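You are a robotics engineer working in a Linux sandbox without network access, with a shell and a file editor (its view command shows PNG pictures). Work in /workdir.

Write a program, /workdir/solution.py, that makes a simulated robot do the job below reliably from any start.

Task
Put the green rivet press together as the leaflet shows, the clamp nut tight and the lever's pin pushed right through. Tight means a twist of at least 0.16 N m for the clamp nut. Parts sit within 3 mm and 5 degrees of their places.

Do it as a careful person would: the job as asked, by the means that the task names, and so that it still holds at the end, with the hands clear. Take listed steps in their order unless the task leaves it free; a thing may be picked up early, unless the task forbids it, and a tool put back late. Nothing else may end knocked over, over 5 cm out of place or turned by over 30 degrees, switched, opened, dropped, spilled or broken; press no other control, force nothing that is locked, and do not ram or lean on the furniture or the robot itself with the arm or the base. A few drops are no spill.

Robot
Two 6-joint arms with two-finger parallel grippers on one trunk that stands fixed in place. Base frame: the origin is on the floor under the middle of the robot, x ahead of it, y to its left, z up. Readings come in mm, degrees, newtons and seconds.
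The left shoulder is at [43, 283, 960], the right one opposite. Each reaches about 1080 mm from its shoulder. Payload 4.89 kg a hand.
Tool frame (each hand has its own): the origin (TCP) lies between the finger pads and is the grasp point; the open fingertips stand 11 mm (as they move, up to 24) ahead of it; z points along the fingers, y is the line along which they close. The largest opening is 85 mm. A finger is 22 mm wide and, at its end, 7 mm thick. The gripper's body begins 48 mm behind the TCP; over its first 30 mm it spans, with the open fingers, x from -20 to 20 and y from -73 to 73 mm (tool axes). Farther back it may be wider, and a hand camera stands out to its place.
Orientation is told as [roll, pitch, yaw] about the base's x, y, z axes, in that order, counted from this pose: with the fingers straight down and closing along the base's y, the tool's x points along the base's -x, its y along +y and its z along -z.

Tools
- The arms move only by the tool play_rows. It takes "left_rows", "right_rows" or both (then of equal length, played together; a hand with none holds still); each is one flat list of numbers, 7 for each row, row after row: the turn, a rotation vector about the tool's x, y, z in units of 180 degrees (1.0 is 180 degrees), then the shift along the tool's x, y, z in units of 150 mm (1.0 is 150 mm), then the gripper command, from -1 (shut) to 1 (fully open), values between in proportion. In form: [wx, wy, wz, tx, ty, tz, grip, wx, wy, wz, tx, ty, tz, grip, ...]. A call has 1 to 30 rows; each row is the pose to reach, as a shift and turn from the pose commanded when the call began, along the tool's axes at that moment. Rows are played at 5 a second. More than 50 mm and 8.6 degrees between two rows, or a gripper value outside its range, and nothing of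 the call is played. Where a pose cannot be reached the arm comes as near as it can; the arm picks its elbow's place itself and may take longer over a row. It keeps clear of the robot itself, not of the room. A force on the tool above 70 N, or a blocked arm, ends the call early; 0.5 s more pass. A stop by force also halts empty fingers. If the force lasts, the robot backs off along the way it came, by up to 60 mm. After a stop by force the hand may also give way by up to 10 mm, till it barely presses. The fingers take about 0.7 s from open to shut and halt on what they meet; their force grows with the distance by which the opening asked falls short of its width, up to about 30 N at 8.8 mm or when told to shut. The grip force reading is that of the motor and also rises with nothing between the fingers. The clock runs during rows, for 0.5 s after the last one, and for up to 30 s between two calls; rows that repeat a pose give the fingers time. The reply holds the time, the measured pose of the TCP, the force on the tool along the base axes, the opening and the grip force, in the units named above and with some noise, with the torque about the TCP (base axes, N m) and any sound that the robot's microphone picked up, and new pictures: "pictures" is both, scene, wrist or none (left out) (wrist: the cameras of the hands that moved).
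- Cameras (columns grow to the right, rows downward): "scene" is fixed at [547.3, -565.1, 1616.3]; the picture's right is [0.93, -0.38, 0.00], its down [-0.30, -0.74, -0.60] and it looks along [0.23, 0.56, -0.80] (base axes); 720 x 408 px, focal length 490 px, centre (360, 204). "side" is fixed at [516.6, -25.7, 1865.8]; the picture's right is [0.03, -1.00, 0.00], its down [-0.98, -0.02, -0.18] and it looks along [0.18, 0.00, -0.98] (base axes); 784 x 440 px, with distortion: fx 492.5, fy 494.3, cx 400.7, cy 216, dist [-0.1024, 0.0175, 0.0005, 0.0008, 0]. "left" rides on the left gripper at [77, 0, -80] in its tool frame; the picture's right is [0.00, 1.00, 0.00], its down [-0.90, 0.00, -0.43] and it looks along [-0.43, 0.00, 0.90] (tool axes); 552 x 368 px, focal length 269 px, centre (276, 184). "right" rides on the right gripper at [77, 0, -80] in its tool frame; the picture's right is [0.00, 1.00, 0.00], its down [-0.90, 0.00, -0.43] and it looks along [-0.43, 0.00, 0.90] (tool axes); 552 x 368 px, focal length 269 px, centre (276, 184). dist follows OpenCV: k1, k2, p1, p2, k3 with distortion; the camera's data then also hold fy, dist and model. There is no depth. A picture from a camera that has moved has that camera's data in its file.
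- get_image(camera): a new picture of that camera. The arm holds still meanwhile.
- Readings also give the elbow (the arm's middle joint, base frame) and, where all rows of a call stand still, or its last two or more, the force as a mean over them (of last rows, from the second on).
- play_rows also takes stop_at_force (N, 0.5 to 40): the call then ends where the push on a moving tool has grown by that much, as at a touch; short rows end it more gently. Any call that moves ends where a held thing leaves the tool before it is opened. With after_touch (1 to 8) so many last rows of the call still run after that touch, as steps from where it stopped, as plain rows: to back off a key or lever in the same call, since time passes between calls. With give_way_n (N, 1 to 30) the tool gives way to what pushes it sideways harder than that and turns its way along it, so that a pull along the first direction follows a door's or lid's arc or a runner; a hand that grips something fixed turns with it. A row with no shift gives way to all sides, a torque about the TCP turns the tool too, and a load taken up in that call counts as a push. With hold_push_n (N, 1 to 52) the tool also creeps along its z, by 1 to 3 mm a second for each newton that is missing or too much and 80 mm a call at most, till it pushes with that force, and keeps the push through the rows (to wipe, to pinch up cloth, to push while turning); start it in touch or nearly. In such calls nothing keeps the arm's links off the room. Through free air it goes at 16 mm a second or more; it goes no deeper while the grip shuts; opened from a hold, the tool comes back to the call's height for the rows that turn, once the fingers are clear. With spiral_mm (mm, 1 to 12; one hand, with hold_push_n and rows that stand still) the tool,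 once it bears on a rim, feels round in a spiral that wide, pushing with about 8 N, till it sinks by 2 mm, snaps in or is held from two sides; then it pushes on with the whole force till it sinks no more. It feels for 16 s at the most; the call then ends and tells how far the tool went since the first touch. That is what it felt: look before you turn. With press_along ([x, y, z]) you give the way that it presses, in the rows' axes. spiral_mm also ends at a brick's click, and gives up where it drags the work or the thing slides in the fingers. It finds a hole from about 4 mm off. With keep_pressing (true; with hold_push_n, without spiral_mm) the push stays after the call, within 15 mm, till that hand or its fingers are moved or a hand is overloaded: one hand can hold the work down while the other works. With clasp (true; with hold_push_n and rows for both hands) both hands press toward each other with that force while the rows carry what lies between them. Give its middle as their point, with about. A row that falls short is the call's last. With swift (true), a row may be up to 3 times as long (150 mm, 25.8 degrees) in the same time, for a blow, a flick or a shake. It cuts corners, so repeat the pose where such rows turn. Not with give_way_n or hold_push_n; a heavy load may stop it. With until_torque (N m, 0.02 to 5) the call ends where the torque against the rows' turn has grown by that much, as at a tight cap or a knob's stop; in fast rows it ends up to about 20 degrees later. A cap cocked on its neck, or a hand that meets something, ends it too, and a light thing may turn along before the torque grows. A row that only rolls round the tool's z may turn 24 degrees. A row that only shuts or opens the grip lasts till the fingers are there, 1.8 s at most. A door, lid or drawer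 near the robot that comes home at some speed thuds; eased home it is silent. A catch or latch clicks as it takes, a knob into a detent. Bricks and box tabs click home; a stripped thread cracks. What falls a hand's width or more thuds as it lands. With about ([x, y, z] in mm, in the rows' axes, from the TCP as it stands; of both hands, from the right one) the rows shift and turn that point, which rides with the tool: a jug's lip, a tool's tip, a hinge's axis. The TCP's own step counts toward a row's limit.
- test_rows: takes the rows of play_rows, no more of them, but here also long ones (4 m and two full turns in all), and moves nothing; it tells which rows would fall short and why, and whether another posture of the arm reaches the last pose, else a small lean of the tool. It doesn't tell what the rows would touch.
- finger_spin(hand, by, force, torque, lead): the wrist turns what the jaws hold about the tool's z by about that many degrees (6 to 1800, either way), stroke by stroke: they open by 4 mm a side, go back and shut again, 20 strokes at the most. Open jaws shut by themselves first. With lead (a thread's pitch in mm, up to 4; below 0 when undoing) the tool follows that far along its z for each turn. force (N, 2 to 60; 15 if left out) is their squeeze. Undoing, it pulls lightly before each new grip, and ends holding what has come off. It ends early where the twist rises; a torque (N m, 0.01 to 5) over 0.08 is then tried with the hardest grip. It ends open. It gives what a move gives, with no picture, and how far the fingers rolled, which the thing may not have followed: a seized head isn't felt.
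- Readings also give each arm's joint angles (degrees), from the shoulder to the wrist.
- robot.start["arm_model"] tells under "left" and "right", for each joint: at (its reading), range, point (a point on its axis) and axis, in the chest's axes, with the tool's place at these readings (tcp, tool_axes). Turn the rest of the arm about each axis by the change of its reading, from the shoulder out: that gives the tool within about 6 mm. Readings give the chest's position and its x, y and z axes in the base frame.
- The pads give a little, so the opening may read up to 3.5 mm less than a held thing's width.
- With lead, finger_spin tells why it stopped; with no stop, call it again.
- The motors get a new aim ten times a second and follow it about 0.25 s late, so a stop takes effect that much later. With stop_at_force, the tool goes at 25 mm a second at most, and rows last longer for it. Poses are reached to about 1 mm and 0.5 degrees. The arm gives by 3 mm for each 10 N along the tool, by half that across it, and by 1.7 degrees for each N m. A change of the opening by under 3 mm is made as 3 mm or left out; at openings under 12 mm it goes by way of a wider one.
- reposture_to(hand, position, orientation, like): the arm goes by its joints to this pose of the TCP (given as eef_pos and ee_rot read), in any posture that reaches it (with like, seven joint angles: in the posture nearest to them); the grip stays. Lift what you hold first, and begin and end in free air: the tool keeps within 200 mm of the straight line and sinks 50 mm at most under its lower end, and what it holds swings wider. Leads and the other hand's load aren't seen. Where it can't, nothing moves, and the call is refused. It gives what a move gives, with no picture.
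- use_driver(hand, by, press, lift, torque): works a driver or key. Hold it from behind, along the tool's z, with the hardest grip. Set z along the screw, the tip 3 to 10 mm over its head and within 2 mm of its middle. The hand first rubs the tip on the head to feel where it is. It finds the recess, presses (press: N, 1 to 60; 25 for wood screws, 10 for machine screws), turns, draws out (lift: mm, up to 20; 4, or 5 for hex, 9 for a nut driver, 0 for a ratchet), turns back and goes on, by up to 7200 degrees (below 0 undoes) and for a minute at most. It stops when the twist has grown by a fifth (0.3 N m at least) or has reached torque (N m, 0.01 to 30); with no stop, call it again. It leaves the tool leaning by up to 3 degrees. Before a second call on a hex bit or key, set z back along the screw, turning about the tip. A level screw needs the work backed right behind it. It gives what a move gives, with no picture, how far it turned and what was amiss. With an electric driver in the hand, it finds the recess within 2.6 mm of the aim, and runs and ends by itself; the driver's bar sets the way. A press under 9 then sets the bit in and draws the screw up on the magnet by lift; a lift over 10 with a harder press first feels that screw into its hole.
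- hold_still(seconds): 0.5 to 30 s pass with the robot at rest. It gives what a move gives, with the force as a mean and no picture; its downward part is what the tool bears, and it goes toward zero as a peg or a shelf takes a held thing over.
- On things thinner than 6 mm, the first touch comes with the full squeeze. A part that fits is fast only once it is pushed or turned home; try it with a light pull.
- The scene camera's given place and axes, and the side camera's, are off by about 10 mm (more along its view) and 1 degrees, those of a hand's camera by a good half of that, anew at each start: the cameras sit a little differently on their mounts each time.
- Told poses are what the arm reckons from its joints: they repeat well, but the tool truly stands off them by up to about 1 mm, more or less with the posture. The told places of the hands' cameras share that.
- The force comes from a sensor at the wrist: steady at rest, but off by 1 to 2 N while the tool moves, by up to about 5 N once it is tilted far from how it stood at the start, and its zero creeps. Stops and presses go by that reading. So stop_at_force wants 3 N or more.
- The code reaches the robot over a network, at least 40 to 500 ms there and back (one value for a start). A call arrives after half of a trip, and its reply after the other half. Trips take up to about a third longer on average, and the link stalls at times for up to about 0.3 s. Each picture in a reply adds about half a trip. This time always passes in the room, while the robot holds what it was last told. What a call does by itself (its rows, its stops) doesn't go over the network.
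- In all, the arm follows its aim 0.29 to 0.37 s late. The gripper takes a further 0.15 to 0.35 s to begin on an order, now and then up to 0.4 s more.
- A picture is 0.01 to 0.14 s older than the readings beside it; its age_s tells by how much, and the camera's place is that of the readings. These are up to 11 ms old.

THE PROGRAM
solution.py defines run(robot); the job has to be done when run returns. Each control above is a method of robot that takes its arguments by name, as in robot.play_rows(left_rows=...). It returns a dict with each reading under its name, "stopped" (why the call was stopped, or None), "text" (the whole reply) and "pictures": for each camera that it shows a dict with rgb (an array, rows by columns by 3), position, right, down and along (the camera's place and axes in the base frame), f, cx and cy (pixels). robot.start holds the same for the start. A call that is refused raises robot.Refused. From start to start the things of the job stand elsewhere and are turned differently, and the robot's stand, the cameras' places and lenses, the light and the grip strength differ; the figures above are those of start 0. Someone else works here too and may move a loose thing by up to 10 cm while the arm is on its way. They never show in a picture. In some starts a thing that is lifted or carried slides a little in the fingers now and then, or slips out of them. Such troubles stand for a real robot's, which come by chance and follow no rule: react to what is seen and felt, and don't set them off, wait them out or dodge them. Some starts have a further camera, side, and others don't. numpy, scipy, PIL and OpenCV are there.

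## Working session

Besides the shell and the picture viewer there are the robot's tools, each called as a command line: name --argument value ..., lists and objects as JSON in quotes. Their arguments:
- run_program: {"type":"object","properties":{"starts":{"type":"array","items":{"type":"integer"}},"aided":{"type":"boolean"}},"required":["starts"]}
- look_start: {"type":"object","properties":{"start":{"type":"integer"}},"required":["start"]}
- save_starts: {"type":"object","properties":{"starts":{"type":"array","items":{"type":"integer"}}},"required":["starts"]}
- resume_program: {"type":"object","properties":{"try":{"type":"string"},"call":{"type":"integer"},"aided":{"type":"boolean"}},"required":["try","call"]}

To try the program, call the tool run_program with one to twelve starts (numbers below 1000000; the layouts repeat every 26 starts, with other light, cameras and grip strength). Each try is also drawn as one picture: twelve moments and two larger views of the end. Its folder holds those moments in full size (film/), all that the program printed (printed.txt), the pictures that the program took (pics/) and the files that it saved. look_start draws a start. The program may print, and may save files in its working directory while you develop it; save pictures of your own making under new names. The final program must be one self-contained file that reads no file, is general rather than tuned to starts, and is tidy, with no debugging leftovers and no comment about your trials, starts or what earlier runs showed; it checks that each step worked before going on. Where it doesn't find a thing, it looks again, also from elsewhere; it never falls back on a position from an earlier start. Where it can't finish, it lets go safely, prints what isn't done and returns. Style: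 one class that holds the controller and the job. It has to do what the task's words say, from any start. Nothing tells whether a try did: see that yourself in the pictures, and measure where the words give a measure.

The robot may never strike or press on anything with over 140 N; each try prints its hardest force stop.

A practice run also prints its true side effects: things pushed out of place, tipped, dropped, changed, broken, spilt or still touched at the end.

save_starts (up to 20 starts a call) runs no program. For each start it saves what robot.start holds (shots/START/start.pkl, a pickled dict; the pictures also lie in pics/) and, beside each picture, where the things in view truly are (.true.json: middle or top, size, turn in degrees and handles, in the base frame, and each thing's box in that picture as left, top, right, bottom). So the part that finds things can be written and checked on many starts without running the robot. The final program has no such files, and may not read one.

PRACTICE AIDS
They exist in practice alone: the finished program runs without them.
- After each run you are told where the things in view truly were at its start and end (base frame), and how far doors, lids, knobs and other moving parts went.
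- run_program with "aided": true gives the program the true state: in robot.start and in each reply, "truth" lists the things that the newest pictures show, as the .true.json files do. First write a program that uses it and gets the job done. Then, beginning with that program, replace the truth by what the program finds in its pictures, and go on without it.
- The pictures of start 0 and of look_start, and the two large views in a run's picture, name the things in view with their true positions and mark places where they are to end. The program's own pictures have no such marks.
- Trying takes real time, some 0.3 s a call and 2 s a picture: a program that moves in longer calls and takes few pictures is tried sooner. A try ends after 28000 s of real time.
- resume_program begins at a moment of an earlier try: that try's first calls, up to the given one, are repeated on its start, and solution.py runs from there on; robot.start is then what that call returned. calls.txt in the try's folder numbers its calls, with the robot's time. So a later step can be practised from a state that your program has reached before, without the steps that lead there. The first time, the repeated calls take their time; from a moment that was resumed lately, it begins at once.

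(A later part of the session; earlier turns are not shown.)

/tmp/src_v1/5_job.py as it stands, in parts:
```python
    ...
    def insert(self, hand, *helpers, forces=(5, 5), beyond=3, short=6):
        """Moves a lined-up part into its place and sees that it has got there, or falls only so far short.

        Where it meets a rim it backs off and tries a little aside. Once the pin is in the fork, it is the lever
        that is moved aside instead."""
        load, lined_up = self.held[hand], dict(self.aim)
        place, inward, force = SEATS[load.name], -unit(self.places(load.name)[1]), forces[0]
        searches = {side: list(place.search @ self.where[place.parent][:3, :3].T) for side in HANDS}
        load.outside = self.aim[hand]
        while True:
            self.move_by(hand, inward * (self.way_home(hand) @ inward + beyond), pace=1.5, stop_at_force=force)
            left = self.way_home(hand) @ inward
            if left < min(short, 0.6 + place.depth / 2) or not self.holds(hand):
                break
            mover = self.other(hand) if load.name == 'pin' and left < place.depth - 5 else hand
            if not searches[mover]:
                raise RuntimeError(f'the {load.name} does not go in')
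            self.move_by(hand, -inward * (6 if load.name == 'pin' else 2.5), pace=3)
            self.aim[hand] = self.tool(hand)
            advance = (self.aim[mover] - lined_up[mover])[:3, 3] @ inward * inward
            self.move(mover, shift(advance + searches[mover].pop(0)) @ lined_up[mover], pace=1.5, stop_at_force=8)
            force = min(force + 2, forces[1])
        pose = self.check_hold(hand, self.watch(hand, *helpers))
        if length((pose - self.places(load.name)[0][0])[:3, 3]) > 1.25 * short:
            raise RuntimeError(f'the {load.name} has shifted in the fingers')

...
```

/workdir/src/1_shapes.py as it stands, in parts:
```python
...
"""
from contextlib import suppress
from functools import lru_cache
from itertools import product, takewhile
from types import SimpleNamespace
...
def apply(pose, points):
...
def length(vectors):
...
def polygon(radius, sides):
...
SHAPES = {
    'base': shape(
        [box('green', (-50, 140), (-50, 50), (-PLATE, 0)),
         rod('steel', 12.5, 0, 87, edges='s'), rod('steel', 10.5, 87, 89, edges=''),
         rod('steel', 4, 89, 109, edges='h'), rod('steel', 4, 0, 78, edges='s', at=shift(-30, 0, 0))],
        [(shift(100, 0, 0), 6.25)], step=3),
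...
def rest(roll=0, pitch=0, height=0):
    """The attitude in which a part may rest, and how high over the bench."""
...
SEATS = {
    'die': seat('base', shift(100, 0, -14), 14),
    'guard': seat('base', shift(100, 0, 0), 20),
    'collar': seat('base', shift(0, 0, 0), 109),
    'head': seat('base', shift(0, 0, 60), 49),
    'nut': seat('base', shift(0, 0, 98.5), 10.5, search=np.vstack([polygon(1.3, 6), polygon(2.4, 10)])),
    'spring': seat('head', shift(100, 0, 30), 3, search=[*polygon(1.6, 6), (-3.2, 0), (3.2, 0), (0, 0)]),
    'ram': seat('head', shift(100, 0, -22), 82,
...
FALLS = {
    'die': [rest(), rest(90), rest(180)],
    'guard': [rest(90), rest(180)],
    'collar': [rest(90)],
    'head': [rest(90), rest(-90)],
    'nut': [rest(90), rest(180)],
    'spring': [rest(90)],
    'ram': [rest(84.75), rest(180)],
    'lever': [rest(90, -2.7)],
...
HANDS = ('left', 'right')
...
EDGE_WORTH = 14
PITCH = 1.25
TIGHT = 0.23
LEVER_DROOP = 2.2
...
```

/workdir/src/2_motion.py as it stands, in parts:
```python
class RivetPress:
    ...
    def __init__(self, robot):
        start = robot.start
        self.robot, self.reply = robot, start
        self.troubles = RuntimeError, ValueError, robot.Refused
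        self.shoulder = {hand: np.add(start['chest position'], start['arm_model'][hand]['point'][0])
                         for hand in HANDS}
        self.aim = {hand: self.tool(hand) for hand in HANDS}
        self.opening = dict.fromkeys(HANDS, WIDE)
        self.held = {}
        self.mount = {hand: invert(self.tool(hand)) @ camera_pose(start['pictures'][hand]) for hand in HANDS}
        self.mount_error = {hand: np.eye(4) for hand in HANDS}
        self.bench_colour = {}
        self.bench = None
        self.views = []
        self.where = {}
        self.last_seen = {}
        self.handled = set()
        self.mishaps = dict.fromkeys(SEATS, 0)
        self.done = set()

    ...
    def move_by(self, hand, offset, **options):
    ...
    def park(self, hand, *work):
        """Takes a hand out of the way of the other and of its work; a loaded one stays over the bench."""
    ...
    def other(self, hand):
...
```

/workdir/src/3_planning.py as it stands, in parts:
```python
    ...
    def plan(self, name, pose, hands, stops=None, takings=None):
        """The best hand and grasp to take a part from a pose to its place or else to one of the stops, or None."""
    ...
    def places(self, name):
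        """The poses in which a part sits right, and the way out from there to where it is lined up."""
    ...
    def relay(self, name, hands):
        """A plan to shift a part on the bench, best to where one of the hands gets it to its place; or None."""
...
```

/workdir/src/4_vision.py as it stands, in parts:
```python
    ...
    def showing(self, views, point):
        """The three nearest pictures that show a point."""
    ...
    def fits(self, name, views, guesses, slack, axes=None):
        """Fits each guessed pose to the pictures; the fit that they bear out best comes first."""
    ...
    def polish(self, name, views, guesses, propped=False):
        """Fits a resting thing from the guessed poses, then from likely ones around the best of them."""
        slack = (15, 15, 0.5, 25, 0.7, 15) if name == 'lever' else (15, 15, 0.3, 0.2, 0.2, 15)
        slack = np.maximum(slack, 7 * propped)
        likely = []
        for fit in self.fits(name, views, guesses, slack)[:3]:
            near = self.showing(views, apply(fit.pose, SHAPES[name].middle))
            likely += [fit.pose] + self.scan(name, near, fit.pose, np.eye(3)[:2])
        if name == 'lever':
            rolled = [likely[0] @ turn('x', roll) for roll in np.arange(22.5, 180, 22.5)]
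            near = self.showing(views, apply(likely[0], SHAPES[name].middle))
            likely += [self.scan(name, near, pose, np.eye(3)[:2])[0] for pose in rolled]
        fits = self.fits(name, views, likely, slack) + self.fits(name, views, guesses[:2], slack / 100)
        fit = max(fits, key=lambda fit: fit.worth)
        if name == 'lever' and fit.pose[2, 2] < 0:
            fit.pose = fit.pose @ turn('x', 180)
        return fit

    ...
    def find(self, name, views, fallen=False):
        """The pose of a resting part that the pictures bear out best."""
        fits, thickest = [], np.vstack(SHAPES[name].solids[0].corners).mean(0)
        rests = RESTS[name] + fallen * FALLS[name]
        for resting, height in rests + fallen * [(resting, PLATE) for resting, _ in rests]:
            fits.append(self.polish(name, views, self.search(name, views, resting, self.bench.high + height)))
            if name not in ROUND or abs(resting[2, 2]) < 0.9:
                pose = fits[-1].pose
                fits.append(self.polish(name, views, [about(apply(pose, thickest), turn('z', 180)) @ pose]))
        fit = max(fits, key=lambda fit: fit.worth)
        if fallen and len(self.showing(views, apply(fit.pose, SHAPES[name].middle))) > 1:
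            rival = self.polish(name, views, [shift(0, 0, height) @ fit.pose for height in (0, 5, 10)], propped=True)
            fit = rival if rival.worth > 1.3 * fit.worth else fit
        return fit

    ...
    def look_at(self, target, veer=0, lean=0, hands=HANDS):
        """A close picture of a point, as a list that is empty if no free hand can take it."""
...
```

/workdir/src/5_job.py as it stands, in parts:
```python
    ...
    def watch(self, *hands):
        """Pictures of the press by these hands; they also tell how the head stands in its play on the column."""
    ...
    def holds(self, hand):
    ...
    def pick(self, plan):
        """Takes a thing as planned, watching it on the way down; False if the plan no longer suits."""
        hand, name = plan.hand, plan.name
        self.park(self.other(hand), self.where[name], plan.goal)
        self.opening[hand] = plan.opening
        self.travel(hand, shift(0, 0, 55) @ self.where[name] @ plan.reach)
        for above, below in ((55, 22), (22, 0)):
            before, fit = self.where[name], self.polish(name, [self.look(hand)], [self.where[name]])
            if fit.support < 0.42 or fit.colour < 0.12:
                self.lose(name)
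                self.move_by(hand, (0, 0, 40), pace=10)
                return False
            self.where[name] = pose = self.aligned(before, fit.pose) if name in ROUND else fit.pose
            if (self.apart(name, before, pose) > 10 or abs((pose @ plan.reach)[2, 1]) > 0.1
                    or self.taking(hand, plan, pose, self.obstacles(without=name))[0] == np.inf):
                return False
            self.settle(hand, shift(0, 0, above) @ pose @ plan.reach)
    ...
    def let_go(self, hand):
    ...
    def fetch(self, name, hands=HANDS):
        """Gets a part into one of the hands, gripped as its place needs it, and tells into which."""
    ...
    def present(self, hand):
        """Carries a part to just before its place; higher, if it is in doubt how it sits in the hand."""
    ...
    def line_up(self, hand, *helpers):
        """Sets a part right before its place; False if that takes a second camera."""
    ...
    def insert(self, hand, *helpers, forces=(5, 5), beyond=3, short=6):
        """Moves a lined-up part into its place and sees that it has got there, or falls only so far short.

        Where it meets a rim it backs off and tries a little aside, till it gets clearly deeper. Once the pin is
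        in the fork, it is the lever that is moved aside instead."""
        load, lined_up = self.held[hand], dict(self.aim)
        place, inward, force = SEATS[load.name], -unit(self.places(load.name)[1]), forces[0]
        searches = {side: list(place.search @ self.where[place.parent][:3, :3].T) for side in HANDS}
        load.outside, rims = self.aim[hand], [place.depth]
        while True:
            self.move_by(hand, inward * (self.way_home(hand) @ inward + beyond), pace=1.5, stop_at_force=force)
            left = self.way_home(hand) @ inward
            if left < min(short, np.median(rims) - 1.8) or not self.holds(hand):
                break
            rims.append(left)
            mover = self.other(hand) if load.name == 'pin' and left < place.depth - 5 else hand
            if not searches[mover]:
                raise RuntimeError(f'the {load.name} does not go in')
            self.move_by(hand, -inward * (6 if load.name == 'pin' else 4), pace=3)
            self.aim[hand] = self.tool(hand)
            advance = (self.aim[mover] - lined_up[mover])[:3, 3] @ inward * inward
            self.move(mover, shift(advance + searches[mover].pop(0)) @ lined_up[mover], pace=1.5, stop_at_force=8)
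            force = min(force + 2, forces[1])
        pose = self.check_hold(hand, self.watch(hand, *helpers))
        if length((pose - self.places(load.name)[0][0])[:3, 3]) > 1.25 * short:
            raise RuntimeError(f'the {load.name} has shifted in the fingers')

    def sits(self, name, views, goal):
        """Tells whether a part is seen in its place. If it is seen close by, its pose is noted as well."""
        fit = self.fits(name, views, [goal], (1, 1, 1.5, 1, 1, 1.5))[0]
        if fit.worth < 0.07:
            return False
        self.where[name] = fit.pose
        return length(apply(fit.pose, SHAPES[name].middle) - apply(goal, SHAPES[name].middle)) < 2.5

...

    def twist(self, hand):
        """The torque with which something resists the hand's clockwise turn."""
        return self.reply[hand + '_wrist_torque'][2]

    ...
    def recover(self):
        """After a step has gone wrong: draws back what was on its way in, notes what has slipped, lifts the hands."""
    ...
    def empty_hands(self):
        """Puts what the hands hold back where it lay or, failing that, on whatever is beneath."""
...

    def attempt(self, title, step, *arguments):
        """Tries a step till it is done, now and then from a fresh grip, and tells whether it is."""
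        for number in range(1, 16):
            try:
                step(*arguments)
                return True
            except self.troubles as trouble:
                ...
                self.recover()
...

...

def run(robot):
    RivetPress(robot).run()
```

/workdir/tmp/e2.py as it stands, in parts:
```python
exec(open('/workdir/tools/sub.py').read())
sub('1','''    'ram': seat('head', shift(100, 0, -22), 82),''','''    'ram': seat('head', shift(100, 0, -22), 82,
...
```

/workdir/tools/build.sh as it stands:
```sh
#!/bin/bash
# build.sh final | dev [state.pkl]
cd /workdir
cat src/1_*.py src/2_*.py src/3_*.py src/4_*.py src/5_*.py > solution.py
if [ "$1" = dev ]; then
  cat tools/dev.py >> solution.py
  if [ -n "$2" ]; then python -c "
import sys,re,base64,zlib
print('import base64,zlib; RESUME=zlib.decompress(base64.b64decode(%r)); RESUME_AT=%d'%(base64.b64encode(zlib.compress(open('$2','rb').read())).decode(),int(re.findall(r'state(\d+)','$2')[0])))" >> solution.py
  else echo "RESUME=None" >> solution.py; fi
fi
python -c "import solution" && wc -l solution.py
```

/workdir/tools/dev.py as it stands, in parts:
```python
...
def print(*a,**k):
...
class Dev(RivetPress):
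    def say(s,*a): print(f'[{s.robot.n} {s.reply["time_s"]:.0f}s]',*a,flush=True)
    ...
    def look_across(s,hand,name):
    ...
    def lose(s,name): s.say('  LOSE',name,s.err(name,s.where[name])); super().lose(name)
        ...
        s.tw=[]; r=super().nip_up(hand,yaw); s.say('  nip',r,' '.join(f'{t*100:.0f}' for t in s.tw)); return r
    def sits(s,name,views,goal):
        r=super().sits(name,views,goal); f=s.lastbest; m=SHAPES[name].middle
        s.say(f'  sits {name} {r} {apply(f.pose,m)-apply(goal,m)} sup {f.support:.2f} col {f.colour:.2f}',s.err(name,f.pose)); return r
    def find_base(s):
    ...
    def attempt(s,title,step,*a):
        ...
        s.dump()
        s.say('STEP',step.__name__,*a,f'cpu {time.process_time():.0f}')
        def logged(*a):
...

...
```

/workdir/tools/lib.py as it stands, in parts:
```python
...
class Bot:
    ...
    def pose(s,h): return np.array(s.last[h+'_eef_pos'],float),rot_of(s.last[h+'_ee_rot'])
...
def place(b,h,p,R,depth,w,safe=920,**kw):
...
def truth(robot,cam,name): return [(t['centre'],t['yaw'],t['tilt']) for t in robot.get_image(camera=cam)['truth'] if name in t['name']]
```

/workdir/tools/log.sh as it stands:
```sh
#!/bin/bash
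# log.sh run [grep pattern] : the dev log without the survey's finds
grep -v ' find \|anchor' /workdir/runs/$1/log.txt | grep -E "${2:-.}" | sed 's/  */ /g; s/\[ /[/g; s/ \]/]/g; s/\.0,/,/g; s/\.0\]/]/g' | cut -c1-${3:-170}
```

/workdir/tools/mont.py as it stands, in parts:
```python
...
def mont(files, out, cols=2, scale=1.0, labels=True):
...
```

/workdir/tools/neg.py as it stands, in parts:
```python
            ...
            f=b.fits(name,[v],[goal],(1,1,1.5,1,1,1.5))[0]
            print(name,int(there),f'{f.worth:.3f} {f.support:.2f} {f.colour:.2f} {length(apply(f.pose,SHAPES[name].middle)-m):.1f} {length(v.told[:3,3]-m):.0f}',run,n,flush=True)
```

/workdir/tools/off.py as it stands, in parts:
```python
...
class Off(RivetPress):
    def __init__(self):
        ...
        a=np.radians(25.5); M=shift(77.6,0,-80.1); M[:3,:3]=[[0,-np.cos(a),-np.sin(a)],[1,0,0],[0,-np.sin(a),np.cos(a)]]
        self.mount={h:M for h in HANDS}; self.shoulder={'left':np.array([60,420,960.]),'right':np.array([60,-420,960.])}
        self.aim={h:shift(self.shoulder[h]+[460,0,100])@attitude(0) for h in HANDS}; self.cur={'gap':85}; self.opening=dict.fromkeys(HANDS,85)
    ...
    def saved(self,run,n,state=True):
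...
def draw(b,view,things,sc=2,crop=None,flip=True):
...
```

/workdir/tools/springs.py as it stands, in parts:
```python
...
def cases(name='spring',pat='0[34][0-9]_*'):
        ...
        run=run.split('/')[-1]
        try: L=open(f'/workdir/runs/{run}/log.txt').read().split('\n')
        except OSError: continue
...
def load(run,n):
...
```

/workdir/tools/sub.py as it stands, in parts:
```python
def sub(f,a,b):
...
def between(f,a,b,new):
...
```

```bash
cd /workdir && for r in 29 30 31 34 35 36 37 38 39; do echo == $r; tools/log.sh 042_start$r 'TROUBLE|LOSE|PECKS|DOUBT|SOUND|SHORT|push spring|ACROSS spring|nip' 150; done
```

```text
== 29
[352 873s] nip True 1 1 1 2 2 1 10 13 13 13 14 18 18 19 19 19 22 23 23 23 25 26
[380 930s] ACROSS spring [624.3, 99.7, 983] [-0.1, -55.3, -0.1] 8s
[389 938s] push spring -0.4 [0.6, -0.4, 1.6]
== 30
[358 927s] nip True 0 0 0 0 0 0 10 10 13 14 15 13 16 17 18 2 2 5 3 4 3 3 2 4 4 4 4 3 4 3 33 30
[386 989s] ACROSS spring [763.2, 27.6, 960.2] [-0.5, -55.4, -44.7] 11s
[422 1043s] push spring PECKS 1.3 1.3 1.5 4.5 4.4 4.5 4.4 4.4 4.5 1.4 [-0.1, 0.1, 0.8]
== 31
[351 1004s] nip True 1 0 1 0 1 0 12 16 16 18 19 19 19 21 20 23 24 26
[380 1071s] ACROSS spring [628.6, -57.2, 982.9] [-0.6, -55.1, -14.8] 9s
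[386 1078s] push spring 0.6 [0.5, -0.3, 1.6]
[471 1296s] hold lever gap 9.9 F 24.2 shift [0.2 0.4 -0.3] turn [0. 1.2 -0.2] sup 0.69 DOUBT err [0.4 0.4 -0.6] true [620, -256, 796] yaw 100 tilt 1
[497 1354s] push lever PECKS 21.4 21.5 -0.6 [0.8, -0.3, -0.7]
== 34
[346 939s] nip True 0 1 0 1 1 0 12 14 14 15 17 18 19 22 21 23 25 25
[371 988s] SHORT [628.6 144.3 980.2] [615.7 76.6 1059.8] time_s: 987.8 | left_eef_pos: [790.5, 97.3, 896.4] | left_ee_rot: [-0.1, -10.3, 89.4] | left_
[375 993s] SHORT [645.5 184.7 980.2] [615.7 76.6 1059.9] time_s: 992.6 | left_eef_pos: [790.5, 97.3, 896.4] | left_ee_rot: [-0.1, -10.3, 89.4] | left_
[377 998s] ACROSS spring [645, 17.1, 980.5] [0, -55.1, 30] 20s
[389 1013s] push spring PECKS 3.9 1.0 [0.5, -0.1, 0.5]
[477 1220s] push lever PECKS 23.4 22.9 1.3 [-0.6, 0.6, -1.7]
[496 1258s] push pin PECKS 22.4 22.3 22.0 22.0 2.4 [-5.4, 1.3, -3.2]
== 35
[343 877s] nip True 0 0 -1 -1 0 0 8 9 11 12 14 15 16 17 13 19 19 21 21 24 25
[357 902s] LOSE spring err [2.6 -86.9 0.3] true [663, -252, 755] yaw -75 tilt 0
[382 952s] ACROSS spring [628.5, -94.8, 982.6] [0, -54.9, 14.7] 9s
[391 961s] push spring -0.5 [-1.8, 0.5, 3.8]
== 36
[325 873s] nip True 1 0 1 0 1 0 9 13 13 16 18 18 19 21 21 22 23 25 25
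[350 920s] ACROSS spring [626, 7, 981.6] [0.1, -55, 15] 11s
[356 925s] push spring 0.6 [-0.5, 0.8, 2.9]
[443 1118s] hold lever gap 10.1 F 36.9 shift [-0.5 0.4 1.] turn [-0. -1.7 0.] sup 0.70 DOUBT err [-0.7 1.1 1.] true [725, -189, 796] yaw -100 tilt 2
== 37
[132 446s] TROUBLE RuntimeError('the guard has slipped out') ['fetch', 'pick', 'check_hold', 'check_hold']
[132 446s] LOSE guard err [-0.4 1. 45.8] true [661, 247, 749] yaw -79 tilt 0
[360 1012s] nip True 2 2 2 3 2 2 12 14 17 16 18 18 20 21 20 24 25 27 26
[385 1066s] ACROSS spring [713.6, 76.5, 961.2] [-0.2, -55.1, -44.4] 10s
[394 1078s] push spring PECKS 2.9 0.2 [0.1, -1.2, 1.7]
[511 1330s] hold lever gap 9.9 F 38.7 shift [0.7 0.1 0.5] turn [0. -1.2 0.] sup 0.68 DOUBT err [0.1 -0.7 1.2] true [702, 330, 796] yaw -90 tilt 1
[530 1368s] push lever PECKS 21.7 0.6 [-0.3, -1.1, -1]
== 38
[316 870s] nip True -3 -3 -3 -3 -3 -3 9 11 12 15 15 18 18 21 20
[345 928s] ACROSS spring [646.7, 182.6, 981.3] [0, -55.2, -29.8] 9s
[351 935s] push spring 0.3 [1, 0.9, 0.4]
[450 1160s] hold lever gap 10.1 F 35.8 shift [0.9 -0.2 0.3] turn [0. -0.9 0.2] sup 0.65 DOUBT err [-0.6 -0.1 0.4] true [701, -3, 796] yaw 154 tilt 1
[477 1210s] push lever PECKS 22.2 22.1 -0.1 [1.2, 0.2, -2.6]
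== 39
[357 972s] nip True 2 2 2 2 1 2 12 12 14 15 16 18 19 20 21 22 24 24 24 27 28
[382 1030s] ACROSS spring [629.8, -57.8, 980.2] [0.2, -55.1, -15] 9s
[391 1041s] push spring 0.5 [-0.1, 0.4, 0.5]
```

```bash
cd /workdir && grep ' find ' runs/042_start33/log.txt | cut -c1-150; tools/log.sh 042_start33 'TROUBLE|LOSE|STOP|SOUND|refind|plan ram' 150 | tail -22; cat > /tmp/v.py <<'E'
exec(open('/workdir/tools/off.py').read())
ims=[]; run='042_start33'
for n in (338,341,354,355,365,469,738,1090):
    b=Off(); v=b.saved(run,n); T=b.where['spring']; print(n,T[:3,2],T[:3,3])
    ims.append(draw(b,v,{'spring':T},sc=4,crop=400))
mont(ims,'/tmp/a.png',4)
E
export OMP_NUM_THREADS=1 OPENBLAS_NUM_THREADS=1; python /tmp/v.py
```

```text
[61 140s]   find head [762.9 415.2 785.7] up 1.0 views 8 col 0.56 sup 0.89 err [ 0.9  0.2 -0.3] 9s
[65 152s]   find head [763.2 415.  786. ] up 1.0 views 9 col 0.57 sup 0.89 err [ 1.2 -0.  -0. ] 25s
[65 152s]   find lever [724.7 -64.1 751.4] up 1.0 views 9 col 0.93 sup 0.71 err [-0.3 -1.1  0.4] 66s
[65 152s]   find collar [834.9 219.5 770.4] up 1.0 views 9 col 0.59 sup 0.94 err [ 0.9 -0.5  0.4] 18s
[65 152s]   find guard [906.4 435.5 748.8] up 1.0 views 9 col 0.66 sup 0.92 err [ 1.4  0.5 -0.2] 17s
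[68 183s]   find guard [906.1 435.3 748.8] up 1.0 views 10 col 0.69 sup 0.93 err [ 1.1  0.3 -0.2] 17s
[68 183s]   find spring [1040.  -197.8  754.4] up 1.0 views 10 col 0.54 sup 0.77 err [ 1.  -1.8 -0.6] 18s
[74 205s]   find spring [1039.9 -197.4  754.5] up 1.0 views 11 col 0.57 sup 0.73 err [ 0.9 -1.4 -0.5] 13s
[79 217s]   find spring [1039.5 -197.7  753.7] up 1.0 views 12 col 0.59 sup 0.84 err [ 0.5 -1.7 -1.3] 78s
[79 217s]   find nut [856.3 293.5 748.5] up 1.0 views 12 col 0.72 sup 0.90 err [ 0.3 -0.5  0.5] 15s
[79 217s]   find die [ 880.1 -171.1  792.9] up 1.0 views 12 col 0.31 sup 0.69 err [ 0.1 -1.1 -0.1] 14s
[79 217s]   find ram [ 637.4 -263.3  786.8] up 1.0 views 12 col 0.83 sup 0.77 err [ 0.4 -1.3 -0.2] 15s
[83 254s]   find ram [ 637.9 -263.2  787. ] up 1.0 views 13 col 0.82 sup 0.70 err [ 0.9 -1.2  0. ] 19s
[83 254s]   find pin [ 958.4 -322.9  747.7] up 0.0 views 13 col 0.40 sup 0.66 err [ 0.4 -1.9 -0.3] 26s
[1620 3428s] LOSE ram err [-0.1 -2.3 0.4] true [613, -257, 750] yaw 88 tilt 84
[1624 3435s] refind ram [613.1 -258.9 750.3] up 0.1 views 1 col 0.50 sup 0.56 err [0.1 -1.9 0.3] 6s
[1629 3446s] refind ram [613.2 -258.9 750.3] up 0.1 views 2 col 0.55 sup 0.60 err [0.2 -1.9 0.3] 11s
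[1629 3446s] plan ram right cost 5.2 open 46 w 28 pick [664.5 -255.3 772.4] yaw 4 lean -30 -> [778.9 -15.6 897.3] yaw 58 lean 55 1s
[1633 3464s] LOSE ram err [0.2 -1.9 0.3] true [613, -257, 750] yaw 88 tilt 84
[1639 3473s] refind ram [612.8 -259. 750.3] up 0.1 views 1 col 0.47 sup 0.57 err [-0.2 -2. 0.3] 5s
[1642 3482s] refind ram [613. -259. 750.3] up 0.1 views 2 col 0.52 sup 0.58 err [-0. -2. 0.3] 11s
[1642 3482s] plan ram right cost 5.2 open 46 w 28 pick [664.2 -255.6 772.5] yaw 4 lean -30 -> [778.9 -15.6 897.3] yaw 58 lean 55 1s
[1645 3499s] LOSE ram err [-0. -2. 0.3] true [613, -257, 750] yaw 88 tilt 84
[1651 3508s] refind ram [613. -259.1 750.3] up 0.1 views 1 col 0.50 sup 0.60 err [-0. -2.1 0.3] 6s
[1655 3518s] refind ram [612.9 -259.2 750.4] up 0.1 views 2 col 0.55 sup 0.62 err [-0.1 -2.2 0.4] 12s
[1655 3518s] plan ram right cost 5.2 open 46 w 28 pick [664.1 -255.8 772.5] yaw 4 lean -30 -> [778.9 -15.6 897.3] yaw 58 lean 55 1s
[1658 3536s] LOSE ram err [-0.1 -2.2 0.4] true [613, -257, 750] yaw 88 tilt 84
[1662 3542s] refind ram [613. -259.4 750.3] up 0.1 views 1 col 0.49 sup 0.57 err [0. -2.4 0.3] 6s
[1665 3551s] refind ram [612.9 -259.1 750.4] up 0.1 views 2 col 0.52 sup 0.62 err [-0.1 -2.1 0.4] 12s
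[1665 3551s] plan ram right cost 5.2 open 46 w 28 pick [664.1 -255.8 772.5] yaw 4 lean -30 -> [778.9 -15.6 897.3] yaw 58 lean 55 1s
[1672 3574s] LOSE ram err [0.2 -3. 0.4] true [613, -257, 750] yaw 88 tilt 84
[1678 3584s] refind ram [613. -259.2 750.3] up 0.1 views 1 col 0.49 sup 0.51 err [-0. -2.2 0.3] 6s
[1683 3595s] refind ram [613. -259.2 750.4] up 0.1 views 2 col 0.55 sup 0.56 err [-0. -2.2 0.4] 12s
[1683 3595s] plan ram right cost 5.2 open 46 w 28 pick [664.2 -255.9 772.5] yaw 4 lean -30 -> [778.9 -15.6 897.3] yaw 58 lean 55 1s
[1686 3613s] LOSE ram err [-0. -2.2 0.4] true [613, -257, 750] yaw 88 tilt 84
[1687 3615s] TROUBLE RuntimeError('the ram could not be taken') ['logged', 'fit', 'fetch']
338 [-0.1 -0.1  1. ] [1040.7 -195.8  738.9]
341 [-0.1 -0.1  1. ] [1041.3 -195.   738.7]
354 [ 0. -0.  1.] [791.4  -0.2 858.4]
355 [ 0. -0.  1.] [791.4  -0.2 858.4]
365 [ 0. -0.  1.] [791.3   0.3 849.8]
469 [-0. -0.  1.] [789.4  -0.  850.4]
738 [-0. -0.  1.] [789.4  -0.  850.4]
1090 [-0. -0.  1.] [789.4  -0.  850.4]
```

View /tmp/a.png

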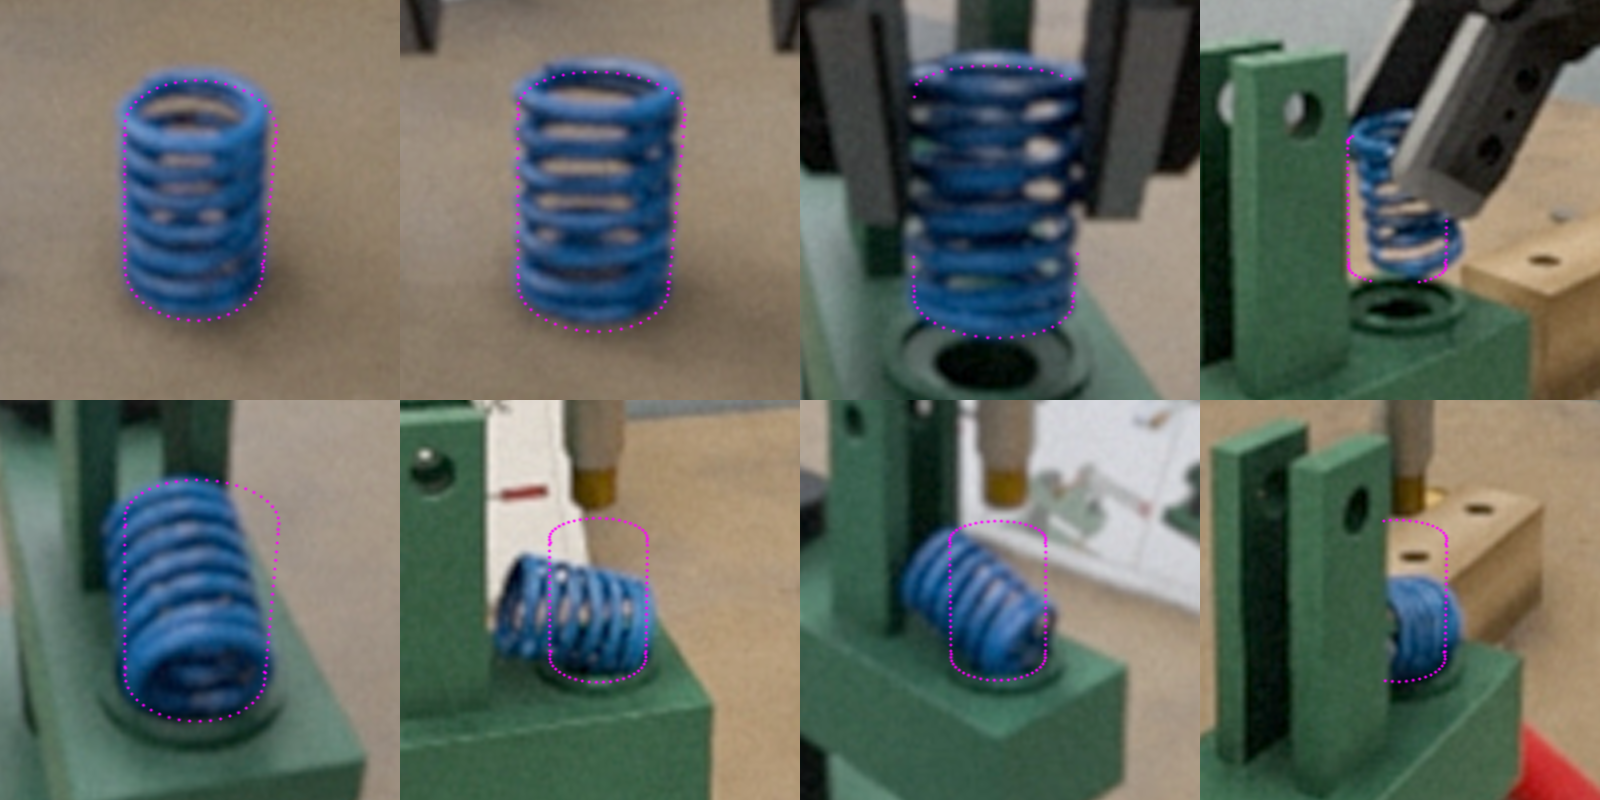

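```bash
cd /workdir && tools/log.sh 042_start33 'polish ram' 150 | tail -9; cat > /tmp/v.py <<'E'
exec(open('/workdir/tools/off.py').read())
import re
run='042_start33'
for ns in ((365,),(469,),(738,),(1090,),(365,469),(469,738),(365,738),(365,469,738),(365,1090)):
    b=Off(); vs=[b.saved(run,n) for n in ns]; f=b.fits('spring',vs,[b.places('spring')[0][0]],(1,1,1.5,1,1,1.5))[0]; print(ns,f'{f.worth:.3f} {f.support:.2f} {f.colour:.2f}')
FALLS['spring']+=[rest(90,height=111),rest(height=111)]
b=Off(); vs=[b.saved(run,n) for n in (469,738,365)]; b.where.pop('spring'); b.handled.add('spring'); t=time.time()
f=b.find('spring',vs,True); print(f'{f.worth:.3f} {f.support:.2f} {f.colour:.2f}',apply(f.pose,SHAPES['spring'].middle),f.pose[:3,2],vs[0].truth['spring']['centre'],time.time()-t)
st=pickle.load(open(sorted(glob.glob(f'/workdir/runs/{run}/state*.pkl'))[-1],'rb')); b.shoulder=st['shoulder']; b.where['spring']=f.pose
p=b.plan('spring',f.pose,HANDS); print(p and (p.hand,p.cost)); p=b.relay('spring',HANDS); print(p and (p.hand,p.cost,p.goal[:3,3]))
ims=[draw(b,v,{'spring':f.pose},sc=4,crop=400) for v in vs]
L=[int(m) for m in re.findall(r'\[(\d+) \d+s\] +polish ram',open(f'/workdir/runs/{run}/log.txt').read())][-3:]
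for n in L:
    b=Off(); v=b.saved(run,n); ims.append(draw(b,v,{'ram':b.where['ram']},sc=2,crop=400))
mont(ims,'/tmp/a.png',3)
E
export OMP_NUM_THREADS=1 OPENBLAS_NUM_THREADS=1; python /tmp/v.py; cat runs/03[189]_*/log.txt runs/04[12]_*/log.txt | grep -A1 'polish' | grep -B1 LOSE | grep polish | sed 's/  */ /g' | cut -c1-120 | grep -v 'true \[613'; echo; cat runs/03[189]_*/log.txt runs/04[12]_*/log.txt | grep polish | sed 's/  */ /g' | awk '$6<0.25 || $8<0.55' | grep -v 'true \[613' | cut -c1-120 | head -40
```

```text
[1602 3382s] polish ram col 0.51 sup 0.44 err [-0.2 1.4 0.3] true [613, -257, 750] yaw 88 tilt 84
[1605 3387s] polish ram col 0.48 sup 0.36 err [-0.2 1.6 0.3] true [613, -257, 750] yaw 88 tilt 84
[1620 3428s] polish ram col 0.50 sup 0.39 err [-0. 1.7 0.3] true [613, -257, 750] yaw 88 tilt 84
[1633 3464s] polish ram col 0.48 sup 0.39 err [0.1 -3. 0.3] true [613, -257, 750] yaw 88 tilt 84
[1645 3499s] polish ram col 0.49 sup 0.41 err [-0.1 1.7 0.3] true [613, -257, 750] yaw 88 tilt 84
[1658 3536s] polish ram col 0.48 sup 0.39 err [0.1 -3.1 0.4] true [613, -257, 750] yaw 88 tilt 84
[1668 3568s] polish ram col 0.48 sup 0.42 err [0.2 -3. 0.4] true [613, -257, 750] yaw 88 tilt 84
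[1672 3574s] polish ram col 0.47 sup 0.41 err [-0.3 1.6 0.4] true [613, -257, 750] yaw 88 tilt 84
[1686 3613s] polish ram col 0.48 sup 0.40 err [-0.1 -3.4 0.3] true [613, -257, 750] yaw 88 tilt 84
(365,) 0.188 0.52 0.61
(469,) 0.108 0.46 0.41
(738,) 0.093 0.45 0.35
(1090,) 0.063 0.36 0.38
(365, 469) 0.158 0.49 0.56
(469, 738) 0.109 0.46 0.42
(365, 738) 0.135 0.48 0.50
(365, 469, 738) 0.141 0.48 0.51
(365, 1090) 0.115 0.41 0.58
0.251 0.55 0.74 [791.7   9.8 861.3] [0.2 1.  0. ] [790.0, 6.0, 861.0] 15.932629585266113
('right', np.float64(5.882420931217727))
('right', np.float64(5.25035053676237), array([670. ,  60. , 739.7]))
[466 1324s] polish ram col 0.17 sup 0.40 err [-25. -24.6 0.6] true [778.0, -170.0, 750.0] yaw -151 tilt 84
[489 1387s] polish ram col 0.30 sup 0.39 err [-23.4 -57.3 0.3] true [778.0, -170.0, 750.0] yaw -151 tilt 84
[566 1620s] polish ram col 0.23 sup 0.31 err [-15.8 -5.8 0.7] true [778.0, -170.0, 750.0] yaw -151 tilt 84
[381 888s] polish spring col 0.00 sup 0.00 err [-41.6 67.2 0.3] true [941.0, 51.0, 755.0] yaw 79 tilt 0
[126 343s] polish guard col 0.00 sup 0.00 err [ 51.1 106.8 -0.7] true [858.0, 349.0, 749.0] yaw -16 tilt 0
[461 1288s] polish ram col 0.29 sup 0.36 err [ 0.7 -7.2 20.9] true [860.0, -181.0, 750.0] yaw -2 tilt 84
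[381 953s] polish spring col 0.00 sup 0.00 err [22.2 57.2 0.8] true [967.0, -372.0, 755.0] yaw -73 tilt 0
[161 458s] polish collar col 0.00 sup 0.24 err [ 7.1 42.5 -0.1] true [975.0, -58.0, 770.0] yaw 149 tilt 0
[1173 2460s] polish ram col 0.04 sup 0.34 err [18.7 -3. 36.7] true [614.0, -265.0, 750.0] yaw 89 tilt 84
[1183 2493s] polish ram col 0.48 sup 0.42 err [-0.2 -3. 0.3] true [614.0, -265.0, 750.0] yaw 89 tilt 84
[357 902s] polish spring col 0.00 sup 0.07 err [ 8.7 -73.4 0.3] true [663.0, -252.0, 755.0] yaw -75 tilt 0

[466 1324s] polish ram col 0.17 sup 0.40 err [-25. -24.6 0.6] true [778.0, -170.0, 750.0] yaw -151 tilt 84
[476 1358s] polish ram col 0.19 sup 0.52 err [-23.6 -22.4 0.6] true [778.0, -170.0, 750.0] yaw -151 tilt 84
[479 1363s] polish ram col 0.20 sup 0.48 err [-25.3 -27.1 0.6] true [778.0, -170.0, 750.0] yaw -151 tilt 84
[482 1368s] polish ram col 0.20 sup 0.58 err [-22.4 -40.3 0.5] true [778.0, -170.0, 750.0] yaw -151 tilt 84
[485 1373s] polish ram col 0.23 sup 0.46 err [-23.4 -58.6 0.3] true [778.0, -170.0, 750.0] yaw -151 tilt 84
[489 1387s] polish ram col 0.30 sup 0.39 err [-23.4 -57.3 0.3] true [778.0, -170.0, 750.0] yaw -151 tilt 84
[566 1620s] polish ram col 0.23 sup 0.31 err [-15.8 -5.8 0.7] true [778.0, -170.0, 750.0] yaw -151 tilt 84
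[381 888s] polish spring col 0.00 sup 0.00 err [-41.6 67.2 0.3] true [941.0, 51.0, 755.0] yaw 79 tilt 0
[435 1040s] polish pin col 0.18 sup 0.86 err [-0.3 -0.8 1.6] true [670.0, 0.0, 748.0] yaw -90 tilt 90
[439 1045s] polish pin col 0.19 sup 0.82 err [-0.1 -0.9 1.5] true [670.0, 0.0, 748.0] yaw -90 tilt 90
[126 343s] polish guard col 0.00 sup 0.00 err [ 51.1 106.8 -0.7] true [858.0, 349.0, 749.0] yaw -16 tilt 0
[457 1059s] polish pin col 0.22 sup 0.81 err [ 0.5 0.2 -1.3] true [638.0, 151.0, 748.0] yaw -90 tilt 90
[460 1063s] polish pin col 0.20 sup 0.89 err [ 0.7 0.3 -1.2] true [638.0, 151.0, 748.0] yaw -90 tilt 90
[405 943s] polish pin col 0.20 sup 0.81 err [-0.5 0.3 0. ] true [917.0, -422.0, 748.0] yaw -74 tilt 90
[408 947s] polish pin col 0.20 sup 0.86 err [-0.1 0.2 0.1] true [917.0, -422.0, 748.0] yaw -74 tilt 90
[428 992s] polish pin col 0.19 sup 0.81 err [ 0.6 -0.3 -0. ] true [640.0, -30.0, 748.0] yaw -90 tilt 90
[431 996s] polish pin col 0.17 sup 0.82 err [ 1. -0.3 0.1] true [640.0, -30.0, 748.0] yaw -90 tilt 90
[457 1275s] polish ram col 0.24 sup 0.48 err [ 3.8 -20. 20.8] true [860.0, -181.0, 750.0] yaw -2 tilt 84
[461 1288s] polish ram col 0.29 sup 0.36 err [ 0.7 -7.2 20.9] true [860.0, -181.0, 750.0] yaw -2 tilt 84
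[494 1368s] polish ram col 0.18 sup 0.73 err [-1.4 2.2 0.9] true [699.0, -32.0, 750.0] yaw 33 tilt 84
[115 365s] polish die col 0.44 sup 0.53 err [-1.2 0.3 -1.5] true [742.0, -63.0, 751.0] yaw -105 tilt 90
[528 1410s] polish pin col 0.23 sup 0.80 err [-0.3 0.7 -1.3] true [779.0, -209.0, 748.0] yaw -110 tilt 90
[531 1414s] polish pin col 0.24 sup 0.86 err [ 0.1 0.5 -1.4] true [779.0, -209.0, 748.0] yaw -110 tilt 90
[381 953s] polish spring col 0.00 sup 0.00 err [22.2 57.2 0.8] true [967.0, -372.0, 755.0] yaw -73 tilt 0
[491 1208s] polish pin col 0.22 sup 0.83 err [-0.7 -0.4 1.1] true [698.0, 30.0, 748.0] yaw -90 tilt 90
[494 1213s] polish pin col 0.18 sup 0.82 err [-0.5 -0.6 1.1] true [698.0, 30.0, 748.0] yaw -90 tilt 90
[377 954s] polish ram col 0.72 sup 0.54 err [-1.3 0.5 0.1] true [748.0, -421.0, 787.0] yaw -63 tilt 0
[161 458s] polish collar col 0.00 sup 0.24 err [ 7.1 42.5 -0.1] true [975.0, -58.0, 770.0] yaw 149 tilt 0
[432 1042s] polish pin col 0.20 sup 0.63 err [ 1. 0. -1.2] true [864.0, -193.0, 748.0] yaw -98 tilt 90
[1173 2460s] polish ram col 0.04 sup 0.34 err [18.7 -3. 36.7] true [614.0, -265.0, 750.0] yaw 89 tilt 84
[1183 2493s] polish ram col 0.48 sup 0.42 err [-0.2 -3. 0.3] true [614.0, -265.0, 750.0] yaw 89 tilt 84
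[1197 2529s] polish ram col 0.47 sup 0.45 err [ 0. -3.1 0.3] true [614.0, -265.0, 750.0] yaw 89 tilt 84
[1200 2534s] polish ram col 0.48 sup 0.42 err [0.2 1.9 0.3] true [614.0, -265.0, 750.0] yaw 89 tilt 84
[357 902s] polish spring col 0.00 sup 0.07 err [ 8.7 -73.4 0.3] true [663.0, -252.0, 755.0] yaw -75 tilt 0
[432 1140s] polish pin col 0.24 sup 0.82 err [ 1.4 0.3 -1.4] true [917.0, -422.0, 748.0] yaw -74 tilt 90
```

View /tmp/a.png

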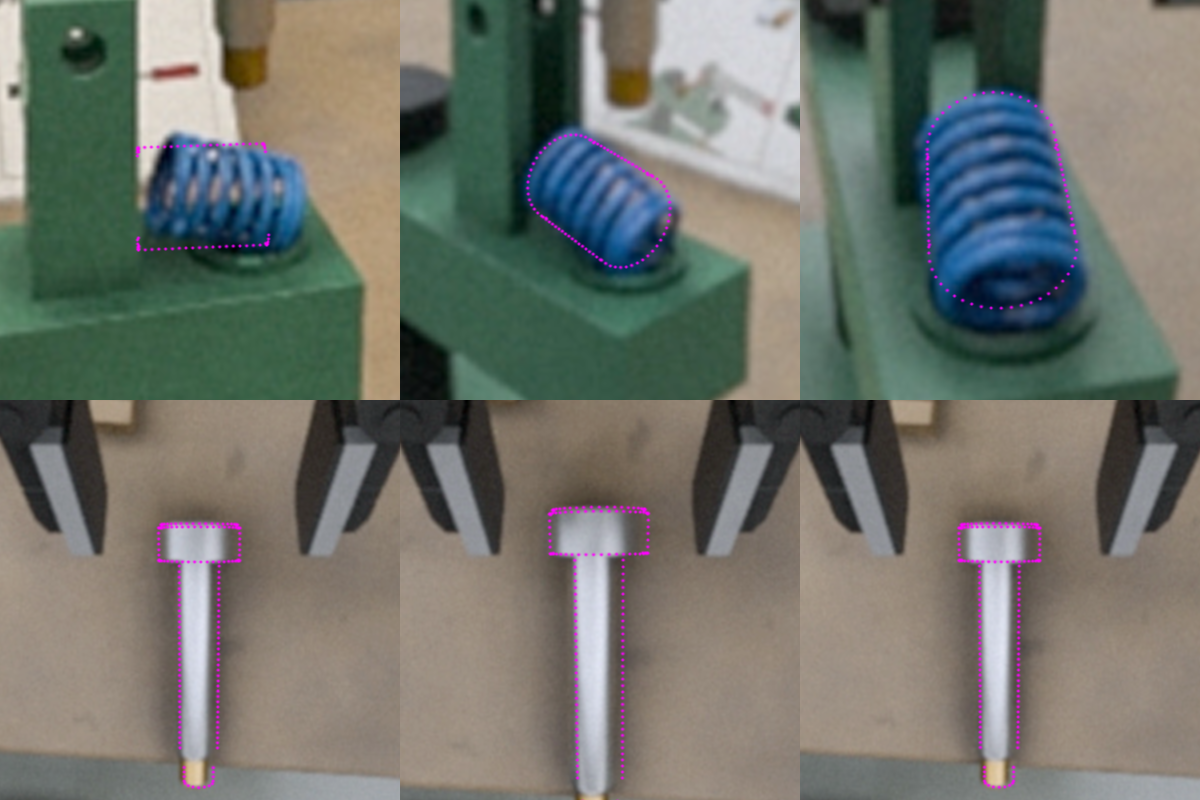

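```bash
cd /workdir && cat runs/0[234]*/log.txt | grep ' nip ' | awk 'NF>27' | cut -c1-200; cat runs/0[234]*/log.txt | grep -c ' nip '; cat runs/0[234]*/log.txt | grep SOUND | awk '{print $4,$5}' | sort | uniq -c
python - <<'E'
exec(open('/workdir/tools/sub.py').read())
sub('1',"PITCH = 1.25\n","FAINTEST = 0.07\nPITCH = 1.25\n")
sub('1',"    'spring': [rest(90)],\n","    'spring': [rest(90), rest(78, height=110), rest(height=111)],\n")
sub('1',"search=[*polygon(1.6, 6), (-3.2, 0), (3.2, 0), (0, 0)]","search=[(3.2, 0), (0, 0), *polygon(1.6, 6), (-3.2, 0), (0, 0)]")
sub('4',"""        if fallen and len(self.showing(views, apply(fit.pose, SHAPES[name].middle))) > 1:
""","""        near = self.showing(views, apply(fit.pose, SHAPES[name].middle))
        if name in self.handled and fit.support < 0.7 and len(near) > 1:
""")
sub('5',"if fit.support < 0.42 or fit.colour < 0.12:","if fit.worth < FAINTEST or fit.colour < 0.12:")
sub('5',"""        Where it meets a rim it backs off and tries a little aside, till it gets clearly deeper. Once the pin is
        in the fork, it is the lever that is moved aside instead.\"\"\"
""","""        Where it meets a rim it backs off and tries a little aside. Once the pin is in the fork, it is the lever
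        that is moved aside instead. A shallow seat is told only by feeling it lower than its rim.\"\"\"
""")
sub('5',"load.outside, rims = self.aim[hand], [place.depth]","load.outside, rim = self.aim[hand], place.depth if place.depth > short else -np.inf")
sub('5',"""            if left < min(short, np.median(rims) - 1.8) or not self.holds(hand):
                break
            rims.append(left)
""","""            if left < min(short, rim - 1.8) or not self.holds(hand):
                break
            rim = max(rim, left) if left < short else rim
""")
between('5',"    def sits(","    def twist(",'''    def sits(self, name, views, goal, least=0):
        """Tells whether a part is seen in its place. If it is seen close by, its pose is noted as well."""
        fit = self.fits(name, views, [goal], (1, 1, 1.5, 1, 1, 1.5))[0]
        if fit.worth < max(least, FAINTEST):
            return False
        self.where[name] = fit.pose
        return length(apply(fit.pose, SHAPES[name].middle) - apply(goal, SHAPES[name].middle)) < 2.5

    def inspect(self, name):
        """Tells whether pictures from several sides show a part in its place rather than fallen near it."""
        goal = self.places(name)[0][0]
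        views = [view for veer in (-50, 20, 90) for view in self.look_at(apply(goal, SHAPES[name].middle), veer, 15)]
        return self.sits(name, views, goal, 0.75 * self.find(name, views, fallen=True).worth)

    # ------------------------------------------------------------ the steps

    def fit(self, name):
        """Takes a part, sets it in its place and sees that it sits there."""
        middle = apply(self.places(name)[0][0], SHAPES[name].middle)
        if name not in self.where and length((self.last_seen[name] - middle)[:2]) < 50 and self.inspect(name):
            return
        if name == 'ram' and name in self.handled and not self.inspect('spring'):
            self.done.remove('spring')
            self.lose('spring')
            self.empty_hands()
            raise RuntimeError('the spring is out of its place')
        hand = self.fetch(name)
        helper = self.other(hand)
        self.park(helper)
        self.present(hand)
        if name != 'spring' and self.line_up(hand):
            self.insert(hand)
        else:
            self.look_across(helper, name)
            self.line_up(hand, helper)
            self.insert(hand, helper)
            self.park(helper)
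        self.let_go(hand)
        self.move_by(hand, (0, 0, 35), pace=8)
        seated = self.sits(name, self.watch(hand), self.places(name)[0][0])
        if (name == 'spring' or not seated) and not self.inspect(name):
            self.lose(name)
            raise RuntimeError(f'the {name} does not sit in its place')

''')
between('5',"    def attempt(","def run(robot)",'''    def attempt(self, title, step):
        """Tries a step once. After every third failure the next try begins with empty hands."""
        try:
            step()
            self.done.add(title)
        except self.troubles as trouble:
            print(f'{title}: {trouble}')
            self.failures[title] += 1
            with suppress(*self.troubles):
                self.recover()
                if self.failures[title] % 3 == 0:
                    self.empty_hands()

    def run(self):
        def fitting(*names):
            return {name: partial(self.fit, name) for name in names}

        steps = {'finding the base': self.find_base, 'finding the parts': self.find_parts,
                 **fitting('die', 'guard', 'collar', 'head', 'nut'), 'tightening': self.tighten,
                 **fitting('spring', 'ram'), 'lever': self.hang_lever}
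        while set(steps) - self.done and max(self.failures.values(), default=0) < 15:
            title = next(title for title in steps if title not in self.done)
            self.attempt(title, steps[title])
        for hand in HANDS:
            with suppress(*self.troubles):
                self.park(hand)
        undone = [title for title in (*steps, 'pin', 'straightening') if title not in self.done]
        print('Not done: ' + ', '.join(undone) if undone else 'The press is put together.')


''')
sub('1',"from contextlib import suppress\nfrom functools import lru_cache\n","from collections import Counter\nfrom contextlib import suppress\nfrom functools import lru_cache, partial\n")
sub('1',"        self.mishaps = dict.fromkeys(SEATS, 0)\n","        self.mishaps = Counter()\n        self.failures = Counter()\n")
s=open('/workdir/tools/dev.py').read()
s=s.replace("s.say('STEP',step.__name__,*a,f'cpu","s.say('STEP','fit' if title in SEATS else '',title,f'cpu")
s=s.replace("""    def sits(s,name,views,goal):
        r=super().sits(name,views,goal); f=s.lastbest; m=SHAPES[name].middle
        s.say(f'  sits {name} {r}""","""    def sits(s,name,views,goal,least=0):
        r=super().sits(name,views,goal,least); f=s.lastbest; m=SHAPES[name].middle
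        s.say(f'  sits {name} {r} views {len(views)} worth {f.worth:.2f} least {least:.2f}""")
open('/workdir/tools/dev.py','w').write(s)
E
tools/build.sh dev; awk 'length>120' src/*.py; grep -n "def twist\|def run" src/5_job.py; cat tools/sub.py
```

```text
[417 1028s]   nip False -4 -3 -3 -4 -3 -3 1 2 2 2 1 1 2 0 1 1 0 2 2 0 1 0 2 1 2 3 2 1 0 3 1 1 1 1 1 0 1 1 1 1 1 1 1 2 1 2 0 3 1
[401 932s]   nip True 1 1 1 1 1 1 9 12 10 13 11 15 14 18 18 4 3 4 4 4 5 5 3 5 4 5 5 5 4 13 25 20 21 20 18 17 14 15 9 10 9 24 30
[351 905s]   nip True 1 0 1 0 0 0 7 10 10 12 14 16 17 18 18 20 20 22 23 21 23 20 20 15 13 15 26 25
[384 969s]   nip True 1 1 1 0 1 0 10 10 12 14 15 16 19 19 19 21 23 22 11 12 11 21 24 25
[358 927s]   nip True 0 0 0 0 0 0 10 10 13 14 15 13 16 17 18 2 2 5 3 4 3 3 2 4 4 4 4 3 4 3 33 30
45
      4 thud 
      2 thud, thud
1746 solution.py
270:    def twist(self, hand):
446:    def run(self):
463:def run(robot):
def sub(f,a,b):
    f='/workdir/'+({'1':'src/1_shapes.py','2':'src/2_motion.py','3':'src/3_planning.py','4':'src/4_vision.py','5':'src/5_job.py','d':'tools/dev.py'}.get(f,f))
    s=open(f).read(); assert s.count(a)==1,(f,s.count(a),a); open(f,'w').write(s.replace(a,b))
def between(f,a,b,new):
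    p='/workdir/'+{'1':'src/1_shapes.py','2':'src/2_motion.py','3':'src/3_planning.py','4':'src/4_vision.py','5':'src/5_job.py','d':'tools/dev.py'}[f]; s=open(p).read()
    assert s.count(a)==1,(a,s.count(a)); i=s.index(a); j=s.index(b,i+len(a)); open(p,'w').write(s[:i]+new+s[j:])Traceback (most recent call last):
  File "<stdin>", line 100, in <module>
  File "<string>", line 3, in sub
AssertionError: ('/workdir/src/1_shapes.py', 0, '        self.mishaps = dict.fromkeys(SEATS, 0)\n')
```

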